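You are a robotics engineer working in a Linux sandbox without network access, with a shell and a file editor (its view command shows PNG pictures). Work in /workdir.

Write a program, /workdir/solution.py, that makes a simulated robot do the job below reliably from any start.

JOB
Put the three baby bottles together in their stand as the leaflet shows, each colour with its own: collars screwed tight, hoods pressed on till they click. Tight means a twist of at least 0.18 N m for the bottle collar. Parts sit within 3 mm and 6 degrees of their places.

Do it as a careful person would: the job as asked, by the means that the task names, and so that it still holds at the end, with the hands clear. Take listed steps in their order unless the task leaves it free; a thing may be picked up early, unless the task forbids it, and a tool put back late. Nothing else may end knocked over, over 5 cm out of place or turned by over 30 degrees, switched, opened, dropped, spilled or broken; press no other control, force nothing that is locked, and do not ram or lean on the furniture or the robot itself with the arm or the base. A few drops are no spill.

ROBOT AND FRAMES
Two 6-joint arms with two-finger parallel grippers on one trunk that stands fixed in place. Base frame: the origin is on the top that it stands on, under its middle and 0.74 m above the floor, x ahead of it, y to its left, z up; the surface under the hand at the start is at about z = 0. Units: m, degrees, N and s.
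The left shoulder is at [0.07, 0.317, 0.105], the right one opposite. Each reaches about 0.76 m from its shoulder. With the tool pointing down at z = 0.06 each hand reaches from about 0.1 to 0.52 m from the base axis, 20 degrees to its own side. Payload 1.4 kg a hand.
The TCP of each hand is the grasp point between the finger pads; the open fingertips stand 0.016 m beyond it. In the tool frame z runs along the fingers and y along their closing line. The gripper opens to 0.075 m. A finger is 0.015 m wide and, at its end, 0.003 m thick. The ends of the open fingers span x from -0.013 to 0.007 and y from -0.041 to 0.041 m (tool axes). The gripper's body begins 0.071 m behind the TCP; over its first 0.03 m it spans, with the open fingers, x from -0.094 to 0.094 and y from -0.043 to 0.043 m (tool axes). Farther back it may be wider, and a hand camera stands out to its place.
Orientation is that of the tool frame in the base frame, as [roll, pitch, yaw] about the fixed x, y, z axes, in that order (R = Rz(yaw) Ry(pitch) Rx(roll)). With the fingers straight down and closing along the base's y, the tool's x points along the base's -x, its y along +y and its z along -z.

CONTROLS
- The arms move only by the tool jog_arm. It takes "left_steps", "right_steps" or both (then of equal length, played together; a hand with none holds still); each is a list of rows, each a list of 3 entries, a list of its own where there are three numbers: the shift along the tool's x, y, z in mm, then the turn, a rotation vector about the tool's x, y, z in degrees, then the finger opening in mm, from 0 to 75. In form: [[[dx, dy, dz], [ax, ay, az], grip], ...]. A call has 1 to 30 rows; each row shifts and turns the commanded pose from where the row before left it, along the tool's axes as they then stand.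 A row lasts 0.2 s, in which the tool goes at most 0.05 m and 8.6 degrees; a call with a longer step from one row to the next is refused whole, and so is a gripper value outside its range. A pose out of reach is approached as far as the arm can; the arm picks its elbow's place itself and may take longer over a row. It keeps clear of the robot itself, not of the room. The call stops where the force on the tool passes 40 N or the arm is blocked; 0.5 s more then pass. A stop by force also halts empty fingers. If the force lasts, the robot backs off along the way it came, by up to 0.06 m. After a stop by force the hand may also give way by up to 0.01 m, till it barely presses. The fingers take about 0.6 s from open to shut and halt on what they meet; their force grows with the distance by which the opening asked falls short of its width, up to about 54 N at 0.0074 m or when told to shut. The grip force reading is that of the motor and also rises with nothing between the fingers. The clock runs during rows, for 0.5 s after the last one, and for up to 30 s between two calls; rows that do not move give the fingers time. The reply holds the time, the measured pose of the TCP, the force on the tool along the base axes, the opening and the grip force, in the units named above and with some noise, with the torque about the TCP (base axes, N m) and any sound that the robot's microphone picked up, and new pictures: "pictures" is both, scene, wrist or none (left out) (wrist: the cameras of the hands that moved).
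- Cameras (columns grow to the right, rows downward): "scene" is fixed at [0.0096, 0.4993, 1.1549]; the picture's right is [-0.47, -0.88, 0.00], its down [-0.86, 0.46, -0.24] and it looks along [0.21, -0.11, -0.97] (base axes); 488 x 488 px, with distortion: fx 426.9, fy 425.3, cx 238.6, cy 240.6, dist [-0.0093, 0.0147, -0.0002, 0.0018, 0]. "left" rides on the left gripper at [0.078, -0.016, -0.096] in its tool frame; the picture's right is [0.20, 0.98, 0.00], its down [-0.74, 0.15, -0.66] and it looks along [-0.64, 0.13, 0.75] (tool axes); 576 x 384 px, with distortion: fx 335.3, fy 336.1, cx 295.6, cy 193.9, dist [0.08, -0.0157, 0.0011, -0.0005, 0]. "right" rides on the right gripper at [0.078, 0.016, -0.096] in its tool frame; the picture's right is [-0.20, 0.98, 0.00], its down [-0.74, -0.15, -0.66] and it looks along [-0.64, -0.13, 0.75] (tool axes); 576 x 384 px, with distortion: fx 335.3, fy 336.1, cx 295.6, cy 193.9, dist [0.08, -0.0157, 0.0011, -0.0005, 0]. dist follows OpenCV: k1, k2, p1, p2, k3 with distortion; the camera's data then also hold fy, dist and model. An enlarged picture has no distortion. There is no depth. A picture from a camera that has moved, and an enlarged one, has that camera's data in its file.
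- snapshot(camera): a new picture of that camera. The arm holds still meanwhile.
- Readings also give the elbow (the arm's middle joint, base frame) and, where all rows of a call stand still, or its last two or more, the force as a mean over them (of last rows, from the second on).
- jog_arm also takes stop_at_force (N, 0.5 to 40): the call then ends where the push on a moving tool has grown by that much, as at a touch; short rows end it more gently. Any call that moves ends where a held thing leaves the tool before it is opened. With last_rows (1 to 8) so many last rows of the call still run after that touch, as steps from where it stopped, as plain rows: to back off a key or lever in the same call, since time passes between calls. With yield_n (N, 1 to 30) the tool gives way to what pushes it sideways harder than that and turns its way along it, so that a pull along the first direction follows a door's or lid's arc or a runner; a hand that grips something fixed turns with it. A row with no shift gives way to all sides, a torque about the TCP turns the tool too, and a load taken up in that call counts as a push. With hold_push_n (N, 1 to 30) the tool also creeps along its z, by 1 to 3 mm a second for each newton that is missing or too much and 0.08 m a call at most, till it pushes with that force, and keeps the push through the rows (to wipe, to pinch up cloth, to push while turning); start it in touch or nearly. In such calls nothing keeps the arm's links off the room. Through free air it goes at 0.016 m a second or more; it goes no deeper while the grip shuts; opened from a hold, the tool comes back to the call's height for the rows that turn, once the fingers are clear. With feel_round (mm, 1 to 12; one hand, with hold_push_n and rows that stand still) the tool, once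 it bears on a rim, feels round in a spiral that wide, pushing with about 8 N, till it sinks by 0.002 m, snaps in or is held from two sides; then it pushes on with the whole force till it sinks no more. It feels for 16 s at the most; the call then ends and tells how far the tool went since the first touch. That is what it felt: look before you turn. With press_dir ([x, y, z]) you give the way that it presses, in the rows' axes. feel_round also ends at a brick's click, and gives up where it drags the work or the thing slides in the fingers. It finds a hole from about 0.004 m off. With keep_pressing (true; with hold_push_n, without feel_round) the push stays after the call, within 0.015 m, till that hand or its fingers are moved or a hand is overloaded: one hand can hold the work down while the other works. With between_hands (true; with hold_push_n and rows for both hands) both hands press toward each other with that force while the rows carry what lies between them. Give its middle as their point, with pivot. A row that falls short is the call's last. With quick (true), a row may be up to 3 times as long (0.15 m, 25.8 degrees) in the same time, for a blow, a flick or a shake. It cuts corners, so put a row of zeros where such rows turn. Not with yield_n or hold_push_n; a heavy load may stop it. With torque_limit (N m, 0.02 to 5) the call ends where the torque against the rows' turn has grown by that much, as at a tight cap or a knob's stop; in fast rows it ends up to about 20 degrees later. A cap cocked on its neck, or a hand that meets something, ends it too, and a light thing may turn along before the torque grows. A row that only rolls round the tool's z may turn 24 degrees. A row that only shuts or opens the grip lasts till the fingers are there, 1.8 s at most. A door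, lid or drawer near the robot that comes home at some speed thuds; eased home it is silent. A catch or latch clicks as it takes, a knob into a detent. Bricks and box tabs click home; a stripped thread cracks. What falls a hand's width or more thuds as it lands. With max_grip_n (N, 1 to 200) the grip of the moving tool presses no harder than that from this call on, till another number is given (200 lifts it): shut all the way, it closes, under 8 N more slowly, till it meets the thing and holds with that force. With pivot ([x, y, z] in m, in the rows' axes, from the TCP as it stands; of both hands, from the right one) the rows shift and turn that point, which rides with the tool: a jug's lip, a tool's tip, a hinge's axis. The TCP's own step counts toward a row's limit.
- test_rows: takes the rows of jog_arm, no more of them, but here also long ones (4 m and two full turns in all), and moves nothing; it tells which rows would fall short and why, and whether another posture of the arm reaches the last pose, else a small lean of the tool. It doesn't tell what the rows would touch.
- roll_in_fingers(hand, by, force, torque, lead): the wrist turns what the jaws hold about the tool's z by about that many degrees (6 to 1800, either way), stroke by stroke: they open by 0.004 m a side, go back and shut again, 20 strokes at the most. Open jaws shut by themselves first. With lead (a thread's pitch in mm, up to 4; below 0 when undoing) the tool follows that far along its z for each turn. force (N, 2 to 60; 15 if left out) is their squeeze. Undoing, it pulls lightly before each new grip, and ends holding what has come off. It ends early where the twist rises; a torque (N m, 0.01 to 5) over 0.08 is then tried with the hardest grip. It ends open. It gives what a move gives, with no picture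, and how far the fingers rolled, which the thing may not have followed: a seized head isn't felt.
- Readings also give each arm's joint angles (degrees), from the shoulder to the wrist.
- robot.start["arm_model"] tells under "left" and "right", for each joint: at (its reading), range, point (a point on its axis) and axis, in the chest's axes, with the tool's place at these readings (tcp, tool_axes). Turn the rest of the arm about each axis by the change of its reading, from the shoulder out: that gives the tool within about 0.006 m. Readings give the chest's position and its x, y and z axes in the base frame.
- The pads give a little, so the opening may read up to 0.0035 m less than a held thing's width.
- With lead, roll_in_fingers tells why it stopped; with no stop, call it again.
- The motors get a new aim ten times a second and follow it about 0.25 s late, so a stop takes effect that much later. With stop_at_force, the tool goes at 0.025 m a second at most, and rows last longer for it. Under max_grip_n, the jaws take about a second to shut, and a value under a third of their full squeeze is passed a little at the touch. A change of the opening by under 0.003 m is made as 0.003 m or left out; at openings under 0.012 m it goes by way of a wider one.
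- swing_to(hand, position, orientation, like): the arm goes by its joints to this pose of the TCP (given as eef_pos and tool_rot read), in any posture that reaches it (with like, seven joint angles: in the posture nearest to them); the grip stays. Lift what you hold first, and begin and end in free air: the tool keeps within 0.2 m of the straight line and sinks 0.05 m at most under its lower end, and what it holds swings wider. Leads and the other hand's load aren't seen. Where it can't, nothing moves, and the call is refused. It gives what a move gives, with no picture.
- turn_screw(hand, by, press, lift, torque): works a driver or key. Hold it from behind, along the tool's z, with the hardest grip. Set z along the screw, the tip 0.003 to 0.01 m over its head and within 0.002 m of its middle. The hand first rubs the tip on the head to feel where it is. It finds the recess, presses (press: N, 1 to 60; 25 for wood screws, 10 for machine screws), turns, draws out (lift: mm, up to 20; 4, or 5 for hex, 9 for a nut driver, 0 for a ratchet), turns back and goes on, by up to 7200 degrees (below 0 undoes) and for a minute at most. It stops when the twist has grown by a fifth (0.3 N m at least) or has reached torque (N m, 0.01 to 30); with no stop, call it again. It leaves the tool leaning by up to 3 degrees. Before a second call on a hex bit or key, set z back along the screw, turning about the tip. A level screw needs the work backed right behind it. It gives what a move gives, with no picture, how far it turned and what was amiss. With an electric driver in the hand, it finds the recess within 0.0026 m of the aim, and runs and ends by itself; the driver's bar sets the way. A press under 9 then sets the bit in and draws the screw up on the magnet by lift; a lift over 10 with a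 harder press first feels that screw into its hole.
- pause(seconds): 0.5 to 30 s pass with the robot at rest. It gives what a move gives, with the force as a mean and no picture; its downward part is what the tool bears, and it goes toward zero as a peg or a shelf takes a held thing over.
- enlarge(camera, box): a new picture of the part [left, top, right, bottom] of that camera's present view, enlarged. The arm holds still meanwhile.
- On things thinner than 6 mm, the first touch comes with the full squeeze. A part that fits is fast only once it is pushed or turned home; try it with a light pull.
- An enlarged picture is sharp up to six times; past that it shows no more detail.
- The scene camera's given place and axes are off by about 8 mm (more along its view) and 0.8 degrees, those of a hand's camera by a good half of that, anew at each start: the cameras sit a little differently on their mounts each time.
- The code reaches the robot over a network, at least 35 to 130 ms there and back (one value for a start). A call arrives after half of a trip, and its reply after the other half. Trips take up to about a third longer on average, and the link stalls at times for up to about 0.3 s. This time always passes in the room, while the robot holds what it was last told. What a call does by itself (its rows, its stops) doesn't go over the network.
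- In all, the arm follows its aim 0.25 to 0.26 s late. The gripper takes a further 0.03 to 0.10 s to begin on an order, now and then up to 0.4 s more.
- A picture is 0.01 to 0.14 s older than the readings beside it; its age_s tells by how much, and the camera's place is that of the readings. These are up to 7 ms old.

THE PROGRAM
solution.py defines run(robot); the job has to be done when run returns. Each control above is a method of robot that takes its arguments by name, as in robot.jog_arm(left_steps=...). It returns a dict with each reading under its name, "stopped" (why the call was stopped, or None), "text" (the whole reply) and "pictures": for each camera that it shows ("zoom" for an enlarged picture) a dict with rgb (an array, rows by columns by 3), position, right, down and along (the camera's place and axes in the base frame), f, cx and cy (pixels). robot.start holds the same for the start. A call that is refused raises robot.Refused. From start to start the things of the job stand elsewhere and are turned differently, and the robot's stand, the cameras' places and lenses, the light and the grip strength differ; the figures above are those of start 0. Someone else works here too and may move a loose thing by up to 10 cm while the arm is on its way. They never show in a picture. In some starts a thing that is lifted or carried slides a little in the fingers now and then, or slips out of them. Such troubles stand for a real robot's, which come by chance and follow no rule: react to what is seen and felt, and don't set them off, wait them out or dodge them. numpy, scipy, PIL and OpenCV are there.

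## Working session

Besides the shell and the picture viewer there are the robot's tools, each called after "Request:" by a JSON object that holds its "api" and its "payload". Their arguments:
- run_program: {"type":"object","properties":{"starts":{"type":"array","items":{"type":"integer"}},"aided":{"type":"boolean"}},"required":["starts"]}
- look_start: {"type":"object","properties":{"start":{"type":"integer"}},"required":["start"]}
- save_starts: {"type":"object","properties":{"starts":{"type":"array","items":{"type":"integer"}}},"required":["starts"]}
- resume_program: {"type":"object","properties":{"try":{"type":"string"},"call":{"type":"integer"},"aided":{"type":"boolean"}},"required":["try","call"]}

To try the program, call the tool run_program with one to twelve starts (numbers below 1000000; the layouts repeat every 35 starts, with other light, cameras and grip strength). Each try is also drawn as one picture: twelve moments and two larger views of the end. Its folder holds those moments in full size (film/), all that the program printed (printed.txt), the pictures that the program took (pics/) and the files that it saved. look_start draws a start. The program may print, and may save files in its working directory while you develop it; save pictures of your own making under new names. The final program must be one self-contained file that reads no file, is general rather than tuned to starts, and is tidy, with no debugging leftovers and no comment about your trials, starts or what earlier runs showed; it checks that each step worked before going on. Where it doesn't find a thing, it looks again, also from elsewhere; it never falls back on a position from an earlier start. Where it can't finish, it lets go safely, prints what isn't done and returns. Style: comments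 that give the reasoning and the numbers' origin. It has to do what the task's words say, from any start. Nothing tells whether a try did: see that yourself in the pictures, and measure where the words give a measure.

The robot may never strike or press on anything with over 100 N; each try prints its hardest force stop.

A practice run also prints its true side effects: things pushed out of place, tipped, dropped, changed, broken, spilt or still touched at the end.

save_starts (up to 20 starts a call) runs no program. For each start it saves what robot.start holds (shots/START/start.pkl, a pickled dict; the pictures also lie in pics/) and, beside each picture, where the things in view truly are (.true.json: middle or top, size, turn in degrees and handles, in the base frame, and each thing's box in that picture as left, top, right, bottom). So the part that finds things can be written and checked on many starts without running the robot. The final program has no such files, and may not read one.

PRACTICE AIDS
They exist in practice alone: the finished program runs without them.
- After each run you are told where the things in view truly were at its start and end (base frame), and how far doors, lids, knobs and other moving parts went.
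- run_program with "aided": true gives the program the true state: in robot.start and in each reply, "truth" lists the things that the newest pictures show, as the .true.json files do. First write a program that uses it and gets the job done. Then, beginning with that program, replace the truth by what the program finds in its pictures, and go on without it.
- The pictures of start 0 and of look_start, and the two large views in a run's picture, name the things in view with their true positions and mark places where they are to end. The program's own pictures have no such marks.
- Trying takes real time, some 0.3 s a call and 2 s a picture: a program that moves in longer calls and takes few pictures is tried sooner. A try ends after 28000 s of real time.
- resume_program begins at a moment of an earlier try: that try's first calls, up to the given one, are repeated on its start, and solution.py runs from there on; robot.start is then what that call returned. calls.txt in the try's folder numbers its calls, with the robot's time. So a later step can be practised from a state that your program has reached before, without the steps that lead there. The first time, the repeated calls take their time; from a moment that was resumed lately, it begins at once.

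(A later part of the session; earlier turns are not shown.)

View /workdir/v/a.png

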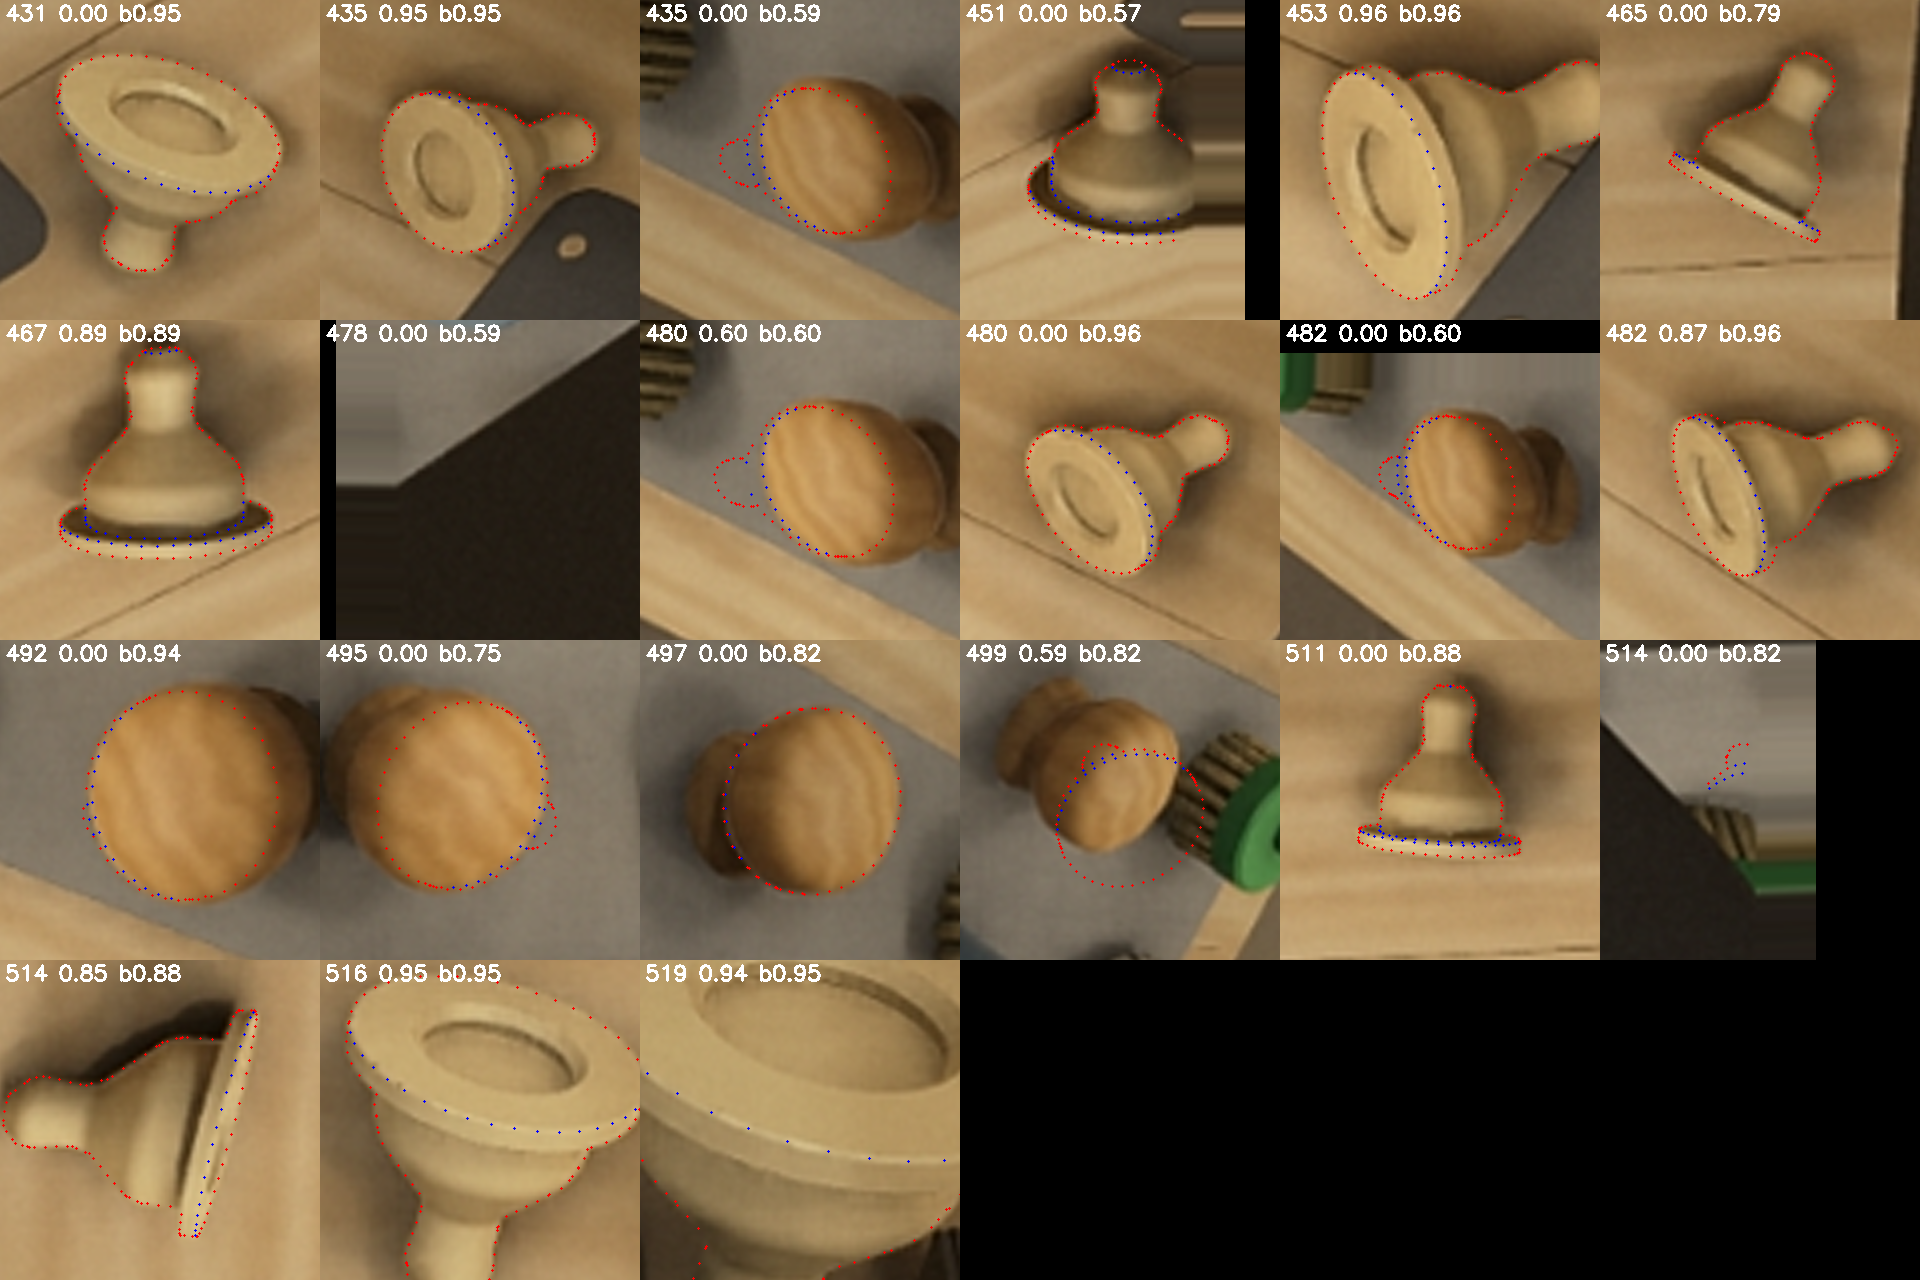

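```bash
cd /workdir; ls; wc -l src/*.py; cat src/30_world.py
```

```text
__pycache__
dev
old
pics
runs
shots
solution.py
src
start0
v
    84 src/00_head.py
    67 src/10_kin.py
    87 src/15_parts.py
    59 src/17_hand.py
    27 src/18_faults.py
   417 src/20_sight.py
   323 src/30_world.py
   118 src/40_plan.py
   179 src/45_arm.py
   106 src/47_hold.py
   164 src/50_job.py
   698 src/60_job.py
  2329 total


# ------------------------------------------------------------------------------ what is where

CELL = .003
SURE = 1.2                                          # credit that no single picture can give


class World:
    """One Kalman filter over both arms' faults and all things' places and axes. Each sighting thus
    both finds a thing and calibrates the arm, and the newest one counts most where the hand now is."""

    def __init__(self, arms):
        self.arms, self.things = arms, []
        self.covariance = block_diag(fault_covariance(), fault_covariance())
        self.looked_from = {arm: arm.motors for arm in arms}
        self.last_seen = {}                         # where each sort of part last went missing
        self.leaflet = 1, 0, 0                      # x of its foot, least and most y; once they are known
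        self.dropped = set()                        # the sorts that may lie any way up

    def rows(self, member):
        size = len(FAULT_SPREAD)
        if member in self.arms:
            return size * self.arms.index(member) + np.arange(size)
        return 2 * size + 6 * self.things.index(member) + np.arange(6)

    def add(self, thing, shift, tilt):
        self.things.append(thing)
        self.covariance = block_diag(self.covariance, thing.spread(shift, tilt))

    def remove(self, thing):
        for axis in (0, 1):
            self.covariance = np.delete(self.covariance, self.rows(thing), axis)
        self.things.remove(thing)

    def lose(self, thing):
        if thing.rested or thing.holder:
            place = thing.holder.pose()[0] if thing.holder else thing.place
            self.last_seen.setdefault((thing.colour, thing.kind), []).append(place)
        self.remove(thing)

    def renew(self, thing, pose, shift, tilt, holder=None):
        """Start a thing afresh at the pose of another."""
        self.remove(thing)
        thing.place, thing.axis, thing.dent, thing.holder = pose.place, pose.axis, pose.dent, holder
        self.add(thing, shift, tilt)

    def shake(self, things, shift, tilt=0.):
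        """These things may have been moved a little, all as one."""
        rows = np.concatenate([self.rows(thing) for thing in things])
        self.covariance[np.ix_(rows, rows)] += np.tile(things[0].spread(shift, tilt), (len(things),) * 2)

    def joined(self, rates):
        whole = np.zeros((len(next(iter(rates.values()))), len(self.covariance)))
        for member, rate in rates.items():
            whole[:, self.rows(member)] = rate
        return whole

    def learn(self, rates, misfit, noise, limit=np.inf):
        """Take in a measurement that misses its forecast by `misfit` and changes with the members at
        these rates. One that is off by many times the spread counts less; beyond `limit`, not at all."""
        rates = self.joined(rates)
        shared = self.covariance @ rates.T
        spread = rates @ shared + noise
        surprise = misfit @ np.linalg.solve(spread, misfit)
        if surprise > limit:
            return False
        gain = np.linalg.solve(spread * max(1, surprise / (6 + 2 * len(misfit))), shared.T).T
        self.covariance = self.covariance - gain @ shared.T
        self.covariance = (self.covariance + self.covariance.T) / 2
        change = gain @ misfit
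        for arm in self.arms:
            arm.faults = arm.faults + change[self.rows(arm)]
        for thing in self.things:
            thing.nudge(change[self.rows(thing)])
        return True

    def learn_mount(self, views):
        """Where the fingers show tells how the camera sits on the hand."""
        arm, misfit, mount = views[0].arm, mount_misfit(views), slice(MOUNT_SHIFT.start, MOUNT_TURN.stop)
        spread, x = FAULT_SPREAD[mount], np.zeros(6)

        def residuals(x):
            return np.r_[misfit(np.r_[np.zeros(mount.start), x * spread, 0, 0, 0]) / 2, x]

        def rates(x):
            return np.array([residuals(x + e) - residuals(x - e) for e in .02 * np.eye(6)]).T / .04

        for softness in (10, 3, .7):
            best = least_squares(residuals, x, rates, loss="cauchy", f_scale=softness)
            x = best.x
        arm.faults[mount], rows = x * spread, self.rows(arm)[mount]
        information = best.jac.T @ best.jac + np.eye(6)
        self.covariance[np.ix_(rows, rows)] = np.linalg.inv(information) * np.outer(spread, spread)

    def rest(self, thing):
        """A loose thing touches the table or a board; a ring stands level on its plate."""
        thing.rested = True
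        if thing.kind == "ring":
            misfit = np.r_[BOARD, 0, 0] - thing.state()[2:5]
            self.learn({thing: np.eye(6)[2:5]}, misfit, np.diag([.0003, .002, .002]) ** 2, 60)
            return
        r, h, z = thing.lowest()
        rate = np.r_[UP, -r * unit(thing.axis[:2]), h]
        self.learn({thing: rate[None]}, np.array([BOARD / 2 - z]), np.array([[.004 ** 2]]), 16)

    def tie(self, thing, base, height, shift, tilt):
        """The thing sits on the other's axis at this height, within a shift and a tilt."""
        rate = np.eye(6) + height * np.eye(6, k=3)
        self.learn({thing: np.eye(6), base: -rate}, rate @ base.state() - thing.state(),
                   np.diag(np.r_[shift, tilt, tilt, 1] ** 2))

    def forecast(self, view, thing):
        """The thing in the camera's frame, and how that changes with the arm's faults and its own state."""
        arm, small = view.arm, 1e-5
        faults = arm.faults + np.r_[[0 * arm.faults], small * np.eye(len(arm.faults))]
        p, R = arm.camera(faults) if thing.holder else view.pose(faults)
        states = np.c_[apply(R.swapaxes(1, 2), thing.place - p), thing.axis @ R]
        return thing.within(p[0], R[0]), {arm: (states[1:] - states[0]).T / small, thing: block_diag(R[0].T, R[0].T)}

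    def take_in(self, view, thing, sighting, limit):
        guess, rates = self.forecast(view, thing)
        return self.learn(rates, sighting.thing.state() - guess.state(), sighting.covariance, limit)

    def in_view(self, view):
        """The things in front of the camera, each in the camera's frame."""
        pose, camera = view.pose(), view.arm.camera()
        seen = {t: t.within(*camera if t.holder else pose) for t in self.things if t.holder in (None, view.arm)}
        return {t: s for t, s in seen.items() if .03 < s.middle()[2] and norm(s.middle()) < .6
                and (abs(s.middle()[:2]) - .03 < s.middle()[2] * view.centre / view.f).all()}

    def drift(self, view):
        """What was learnt of the wander fades over some 30 degrees of the joints' way."""
        arm, rows = view.arm, self.rows(view.arm)[WANDER]
        kept = np.exp(-norm(view.motors - self.looked_from[arm]) / rad(30) - .01)
        self.looked_from[arm], arm.faults[WANDER] = view.motors, kept * arm.faults[WANDER]
        self.covariance[rows] *= kept
        self.covariance[:, rows] *= kept
        self.covariance[rows, rows] += (1 - kept ** 2) * FAULT_SPREAD[WANDER] ** 2

    def two_faced(self, thing):
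        """Whether it may be the other way round. The band of a lying bottle is the same both ways, and so
        nearly is the outline of a fallen collar or hood; only printed lines and inner edges tell."""
        fallen = thing.kind in ("collar", "hood") and (thing.colour, thing.kind) in self.dropped
        return not (thing.holder or thing.seated) and (fallen or thing.kind == "bottle" and thing.axis[2] < .5)

    def in_stand(self, thing):
        """Whether it stands upright on a stack's axis."""
        return not thing.holder and thing.axis[2] > .95 and any(
            t.seated and norm((t.place - thing.place)[:2]) < .01 for t in self.things)

    def nearby(self, view, thing, others):
        """A plain sighting of a loose part that has missed its forecast, if there is one. It may have rolled,
        or the arm may err more than was thought. Over its seat, a collar or hood may also hang crooked, by 25
        degrees about a point 13 mm below its foot; against parts of its own colour it then matches less well."""
        cases, plain = [(thing, .008, 4, .8)], []
        if thing.kind in ("collar", "hood") and self.in_stand(thing):
            cases += [(Thing(thing.kind, thing.colour, thing.at(-.01) + .013 * axis, axis), .003, 8, .66)
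                      for axis in tilted(25, 8)]
        for pose, shift, tilt, enough in cases:
            guess = pose.within(*view.pose())
            sighting = fit(view, guess, guess.spread(shift, rad(tilt)), others, thing.kind == "teat")
            if sighting and sighting.score > enough and sighting.share > .5:
                plain.append(sighting)
        return max(plain, key=lambda sighting: sighting.score, default=None)

    def track(self, view, thing):
        """Follow a known thing into a view: its score, 0 if it is missing, None if it is hidden."""
        guess, rates = self.forecast(view, thing)
        rates = self.joined(rates)
        others = [seen for t, seen in self.in_view(view).items() if t is not thing]
        faint = thing.kind == "teat" or bool(thing.holder)          # a held part lies in the hand's shadow
        sighting = fit(view, guess, rates @ self.covariance @ rates.T, others, faint)
        if not sighting or sighting.share < .25:
            return None
        # A teat's outline also fits the top of a bare vent, by up to two thirds.
        enough = .68 if thing.kind == "teat" and self.in_stand(thing) else GOOD
        taken = sighting.score >= enough and self.take_in(view, thing, sighting, 60)
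        if not (taken or thing.seated or thing.holder):
            other = sighting if sighting.score > .8 and sighting.share > .5 else self.nearby(view, thing, others)
            if other:
                self.shake([thing], .01, rad(15))
                sighting, taken = other, self.take_in(view, thing, other, 60)
        if not taken:
            # From above, a bottle's band and its ring run together and match by as little as a quarter.
            merged = thing.kind in ("ring", "bottle") and .25 < sighting.score < GOOD and self.in_stand(thing)
            if merged or sighting.share < (.6 if sighting.score > .15 else .4):
                return None
            thing.credit -= SURE * sighting.share * ramp(-norm(guess.middle()), -.6, -.35)
            return 0
        # Seen from near by, true parts match by 0.8 or more, and other things by 0.67 at the most.
        thing.best = max(thing.best, sighting.score * min(sighting.share + .2, 1))
        proven = thing.best > .72 or thing.credit > SURE or thing.seated
        thing.credit = min(thing.credit + sighting.score * sighting.share, 1.9 * SURE if proven else SURE)
        if self.two_faced(thing):
            twin = fit(view, sighting.thing.reversed(), sighting.covariance * 1e-6, others)
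            thing.sense += (sighting.score - twin.score) * sighting.share if twin else 0
            if thing.sense < 0:
                thing.sense *= -1
                self.renew(thing, thing.reversed(), .003, rad(4))
        return sighting.score

    def follow(self, stacks, views):
        """Slide and turn the stand, with all that is in it, to where the views show the most of its colours."""
        parts, middle = sum(stacks, []), np.mean([stack[0].place for stack in stacks], 0)
        ticks, turns, merit = np.arange(-.08, .081, .004), about(2, rad(np.arange(-24, 25, 3))), 0
        middles = middle + np.stack(np.meshgrid(ticks, ticks, [0]), -1).reshape(-1, 3)
        for part in (part for part in parts if part.colour in COLOURS):
            r, h = np.array(OUTLINE[part.kind]).T / 1000            # two circles just inside its skin
            points = np.concatenate([part.at(height) + (r.max() - .002) * np.array(tilted(90, 10))
                                     for height in (h.min() + .003, h.max() - .003)])
            moved = (middles[:, None, None] + (points - middle) @ turns.swapaxes(1, 2)).reshape(-1, len(points), 3)
            for view in views:
                p, R = view.pose()
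                like = blur(view.likeness[part.colour], 2) * ~view.fingers
                merit += sample(like, view.pixel((moved - p) @ R)).sum(1)
        i, j = divmod(merit.argmax(), len(turns))
        for part in parts:
            part.place, part.credit = middles[i] + turns[j] @ (part.place - middle), 1.9 * SURE
        for stack in stacks:
            self.shake(stack, np.array([.003, .003, 0]))

    def missing(self):
        """The sorts of part of which not all are known for sure."""
        sure = [(t.colour, t.kind) for t in self.things if t.credit > SURE or t.seated or t.holder]
        return {(colour, kind) for colour in KINDS for kind in KINDS[colour]
                if sure.count((colour, kind)) < (3 if kind in ("vent", "teat") else 1)}

    def study(self, view, covered=()):
        """Bring everything up to date from a view; returns what `track` said of each thing."""
        self.drift(view)
        # The plainest things come first, so that the faint ones are sought in a narrow place.
        order = sorted(self.in_view(view), key=lambda t: (not t.holder, t.kind in ("bottle", "teat"), -t.credit))
        shown = {thing: self.track(view, thing) for thing in order if thing not in covered}
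        # A thing lying about that fits poorly may be of another kind, or tilted: it is sought anew.
        poor = [t for t, score in shown.items() if score is not None and not (t.seated or t.holder)
                and score < .8 and t.best < .9 and not (score and self.in_stand(t))]
        wanted = self.missing() | {(t.colour, kind) for t in poor for kind in KINDS[t.colour]}
        known = [seen for t, seen in self.in_view(view).items()
                 if t not in poor and shown.get(t) != 0 or t.seated or t.holder]
        for sighting in discover(view, known, wanted, self.dropped):
            thing = sighting.thing.carried(*view.pose())
            rivals = [t for t in self.things if not t.holder and t.colour == thing.colour
                      and norm(t.middle() - thing.middle()) < .028]
            if all(not t.seated and (shown.get(t) == 0 or sighting.score > max(shown.get(t) or 0, t.best - .05) + .06)
                   for t in rivals):
                for rival in rivals:
                    self.remove(rival)
                self.add(thing, .1, 1)
                self.take_in(view, thing, sighting, np.inf)
                thing.credit = thing.best = sighting.score * sighting.share
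        self.weed()
        return shown

    def weed(self):
        """Forget what was missed too often, what has turned out to be in the very place of a surer
        thing, and the leaflet's drawings: those seem to lie in or behind it."""
        foot, y_low, y_high = self.leaflet
        for thing in [t for t in self.things if not (t.seated or t.holder)]:
            x, y, z = thing.middle()
            double = any(t is not thing and not t.holder and t.colour == thing.colour
                         and (t.seated or t.credit >= thing.credit) and norm(t.middle() - thing.middle()) < .012
                         for t in self.things)
            if double or x > foot + .17 or x - z * np.tan(rad(30)) > foot + .004 and y_low + .015 < y < y_high - .015:
                self.remove(thing)
            elif thing.credit < .1:
                self.lose(thing)
            elif thing.credit > SURE and not thing.rested:
                self.rest(thing)


class Table:
    """What the pictures show of the top itself, averaged over all views on a grid of 3 mm: where it
    is bare wood, how deep its tint is, and where it is black at the height of the pegs' holes."""

    def __init__(self):
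        self.cells = np.stack(np.meshgrid(np.arange(0, .7, CELL), np.arange(-.9, .92, CELL), indexing="ij"), -1)
        self.sums, self.counts = np.zeros((2, 3) + self.cells.shape[:2], np.float32)

    def add(self, view):
        p, R = view.pose()
        grey = view.image.mean(2)
        wood = (abs(view.cold) < .07) & (abs(view.deep) < .2)
        around = cv2.medianBlur(grey.astype(np.uint8), 25)
        hole = ramp(1 - grey / (around + 5.), .45, .65) * (blur(wood, 6) < .5)
        for layer, (z, image) in enumerate(((0, wood), (0, np.clip(view.deep, -.25, .1)), (PEG_TOP, hole))):
            points = (self.cells - p[:2]) @ R[:2] + (z - p[2]) * R[2]
            pixels = view.pixel(points)
            usable = sample(np.float32(~view.fingers), pixels) * (norm(points, axis=-1) < .5)
            self.sums[layer] += usable * sample(np.float32(image), pixels)
            self.counts[layer] += usable

    def mean(self, layer):
        return self.sums[layer] / (self.counts[layer] + .5)

    def spots(self, radius):
        """Places 3 cm apart with bare wood all round."""
        clearing = CELL * cv2.distanceTransform(np.uint8(self.mean(0) > .5), cv2.DIST_L2, 0)
        return self.cells[::10, ::10][clearing[::10, ::10] > radius]

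    def leaflet(self, middle):
        """The leaflet's foot, 0.42 m long and roughly behind the stand, is a step from the wood's tint
        to the paper's. Returns its x and its least and most y, with room for its being askew."""
        x, y = np.moveaxis(self.cells, -1, 0)
        deep = blur(self.mean(1), 1)
        step = np.clip(np.roll(deep, 4, 0) - np.roll(deep, -4, 0), 0, .15)
        best = np.argmax(cv2.blur(step, (round(.42 / CELL), 3)) * (x > .42) * (x < .62) * (abs(y - middle) < .11))
        return x.flat[best] - .008, y.flat[best] - .222, y.flat[best] + .222

    def pegs(self, things, leaflet):
        """The row of three black spots that is not made of collars, print or the robot's screws."""
        black = np.minimum(blur(self.mean(2), 1), .3)
        x, y = np.moveaxis(self.cells, -1, 0)
        black[(x < .12) | (x > leaflet[0] - .03) & (y > leaflet[1]) & (y < leaflet[2]) | (y < leaflet[1])] = 0
        for thing in things:
            if thing.kind == "collar":
                black[norm(self.cells - thing.place[:2], axis=-1) < .045] = 0
        rows = []
        for step in PEG_PITCH * about(2, rad(np.arange(0, 180, 1.5)))[:, :2, 0]:
            shift = np.round(step / CELL).astype(int)
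            total = black + np.roll(black, shift, (0, 1)) + np.roll(black, -shift, (0, 1))
            rows.append((total.max(), self.cells.reshape(-1, 2)[total.argmax()] + np.outer([-1, 0, 1], step)))
        return max(rows, key=lambda row: row[0])[1]
```

```bash
cd /workdir; cat src/50_job.py
```

```text
# ------------------------------------------------------------------------------ looking about

class Scout:
    """Moves the arms through the room and keeps the picture of it up to date."""

    def __init__(self, robot):
        self.arms = [Arm(robot, side) for side in SIDES]
        self.world, self.table = World(self.arms), Table()
        self.lookouts = {arm: lookouts(arm) for arm in self.arms}
        self.open_view = {arm: View(arm, robot.start["pictures"][arm.side]) for arm in self.arms}
        self.busy, self.eyes, self.stacks = None, [], {}
        # Till the survey knows better, a standing bottle may be anywhere and the walls are near.
        self.pegs, self.leaflet, self.wall, self.floor = [], (.45, -1, 1), -.6, .125
        self.area = np.stack(np.meshgrid(np.arange(.02, .64, .04), np.arange(-.84, .9, .04), [.02]), -1).reshape(-1, 3)

    def room(self, arm, but=()):
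        """The room as this arm finds it, with the other one parked."""
        other = self.arms[arm is self.arms[0]]
        (joints, axes, _), tip = chain(other.foot(), PARKED[other.side]), forward(other.foot(), PARKED[other.side])[0]
        rods = [(0 * UP, UP, .045), (0 * UP, .14 * UP, .07), (joints[4], tip, .1)]      # the camera's mast; that hand
        for base in BASE.values():                  # each arm's post, and its foot plate with the guard's margin
            rods += [(base, base + .1 * UP, LINK), (base - [0, .125, 0], base + [0, .125, 0], .052)]
        rods += [(joints[1] - .055 * axes[1], joints[1] + .055 * axes[1], .05)]
        rods += [(a, b, .055) for a, b in zip(joints[1:4], joints[2:5])]
        things = [t for t in self.world.things if not t.holder and t not in but]
        return Room(things, self.pegs, rods, self.leaflet, self.wall, self.floor)

    def park(self):
        if self.busy:
            self.busy.follow(route(self.busy, PARKED[self.busy.side], self.room(self.busy)))
        self.busy = None

    def go(self, arm, q):
        if arm is not self.busy:
            self.park()
        self.busy = arm
        arm.follow(route(arm, q, self.room(arm)))

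    def look(self, arm):
        covered = [part for stack in self.stacks.values() for part in stack[2:-1]]
        return self.world.study(arm.snapshot().developed(), covered)

    def face(self, arms, points, need, thing=None):
        """Bring a camera to where it shows the most of the points, each counted by its need, and from
        another side than the last looks. Returns that arm; the need of what it shows is cut."""
        choices = []
        for arm in arms:
            q, view, room = self.lookouts[arm], self.open_view[arm], self.room(arm, [thing])
            (p, R), (place, axes) = forward(arm.foot(), q), arm.camera()
            eyes = p + R @ place
            rays = np.float32(points[need > .01]) - np.float32(eyes[:, None])
            local = rays @ np.float32(R @ axes)
            clearing = cv2.distanceTransform(np.uint8(~view.finger_mask()), cv2.DIST_L2, 0)
            shows = ramp(sample(clearing, view.pixel(local)) * local[..., 2] / view.f, .012, .05 if thing else .035)
            shows *= ramp(-norm(rays, axis=-1), -.55, -.15 if thing else -.3)
            gain = shows @ need[need > .01] / (1 + .08 * norm(q - arm.posture(), axis=1))
            gain *= 1 if arm is self.busy else .6   # changing arms takes a while
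            for eye in self.eyes[-8:]:
                gain *= .3 + .7 * ramp(norm(eyes - eye, axis=1), .03, .14)
            if thing:                               # neither end on nor grazing
                slant = deg(np.arccos(abs(unit(rays[:, 0]) @ thing.axis)))
                gain *= ramp(slant, 5, 35) * ramp(-unit(rays[:, 0])[:, 2], .2, .6)
            best = np.argsort(-gain * (arm.leeway(q) > .03))[:400]
            best = best[room.gap_at(arm.foot(), q[best], hand_balls(arm.side, OPEN)) > .03]
            if thing and len(best):
                sight = eyes[best, None] + rays[best] * np.linspace(.3, .92, 12)[:, None]
                gain[best] *= .3 + .7 * ramp(room.gap(sight, 0), .005, .025)
            choices += [(gain[i], arm, q[i], eyes[i], shows[i]) for i in best]
        for _, arm, q, eye, shows in sorted(choices, key=lambda choice: -choice[0])[:1]:
            self.eyes.append(eye)
            arm.grip = OPEN
            self.go(arm, q)
            need[need > .01] *= 1 - .6 * shows
            return arm
        raise Trouble("no place to look from")

    def near(self, thing):
        arm = min(self.arms, key=lambda a: norm(thing.place - a.foot()) - .08 * (a is self.busy))
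        return self.face([arm], thing.middle()[None], np.ones(1), thing)

    def inspect(self, thing):
        return self.look(self.near(thing))

    def best(self, colour, kind):
        """The loose things of a sort, the surest first."""
        things = [t for t in self.world.things if (t.colour, t.kind) == (colour, kind) and not t.seated]
        return sorted(things, key=lambda t: -min(t.credit, 1.3 * SURE) - t.best)

    def survey(self):
        """Calibrate both arms, and find the stand, the parts and what else is in the way."""
        for arm in self.arms:
            # The wrist is near the end of its range, so the hand leans outward as it rises.
            (p, R), pitch_axis = arm.pose(), chain(0, arm.posture())[1][1]
            arm.slide(p + (.2 - p[2]) * UP, turn(rad(-22) * pitch_axis) @ R, .03)
            arm.follow([PARKED[arm.side]])
        views, (x, y, _) = [], self.area.T
        for arm in self.arms:
            need, own = 1. * (x > .15) * (x < .52) * (abs(y - arm.foot()[1] / 3) < .33), []
            while len(own) < 6:
                own.append(self.face([arm], self.area, need).snapshot())
            arm.wood = wood_tint(own)
            self.world.learn_mount(own)
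            for view in own:
                self.world.study(view.developed())
            views += own

        def sweep(need, enough, most):
            for _ in range(most):
                if enough():
                    break
                doubtful = [t.middle() for t in self.world.things if t.credit < SURE]
                points, needs = np.array([*self.area, *doubtful]), np.r_[need, [6] * len(doubtful)]
                arm = self.face(self.arms, points, needs)
                views.append(arm.snapshot())
                self.world.study(views[-1].developed())
                need[:] = np.maximum(needs[:len(need)], .02 * (need > 0))

        rings = {(colour, "ring") for colour in COLOURS}
        sweep(1. * (x > .15) * (abs(y) < .45), lambda: not rings & self.world.missing(), 20)
        if rings & self.world.missing():
            raise Trouble("the stand was not found")
        self.stacks = {colour: self.best(colour, "ring")[:1] for colour in COLOURS}
        for ring, in self.stacks.values():
            ring.seated = True
        # The boards lie on either side of the stand, the leaflet behind it, a wall beyond the right board.
        middle = np.mean([ring.place[1] for ring, in self.stacks.values()])
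        self.wall, self.leaflet = min(middle - .75, -.6), (.45, middle - .31, middle + .31)
        self.area = self.area[abs(y - middle - .02) < .58]
        need = 1. * (norm(self.area[:, None] - list(BASE.values()), axis=-1).min(1) > .09)
        sweep(need, lambda: (need > .45).mean() < .04 and not self.world.missing(), 45)
        for view in views:
            self.table.add(view.developed())
        self.leaflet = self.world.leaflet = self.table.leaflet(middle)
        self.world.weed()
        sweep(need, lambda: not self.world.missing(), 15)
        self.pegs, self.floor = self.table.pegs(self.world.things, self.leaflet), BOARD
        for thing in [t for t in self.world.things if t.credit <= SURE and not t.seated]:
            if (thing.colour, thing.kind) not in self.world.missing():
                self.world.remove(thing)

    def find(self, colour, kind, skip=0):
        """A loose part of this sort, just seen from near by. One that is gone is sought where it
        was first, and then all over the table."""
        need = np.full(len(self.area), .05)
        for looks in range(30):
            parts = self.best(colour, kind)
            if looks > 5:                           # something may have knocked it over
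                self.world.dropped.add((colour, kind))
            if not parts:
                for place in self.world.last_seen.pop((colour, kind), []):
                    need += np.exp(-norm(self.area[:, :2] - place[:2], axis=1) ** 2 / .12 ** 2)
                need /= need.max()
                self.look(self.face(self.arms, self.area, need))
                continue
            part = parts[skip % len(parts)]
            score = self.inspect(part).get(part)
            if score is None:
                part.credit -= .15
            unsure = self.world.two_faced(part) and part.sense < (.15 if kind == "bottle" else .08)
            if score and part in self.world.things and part.credit > SURE and not unsure:
                return part
        raise Trouble(f"no {colour} {kind} found")
```

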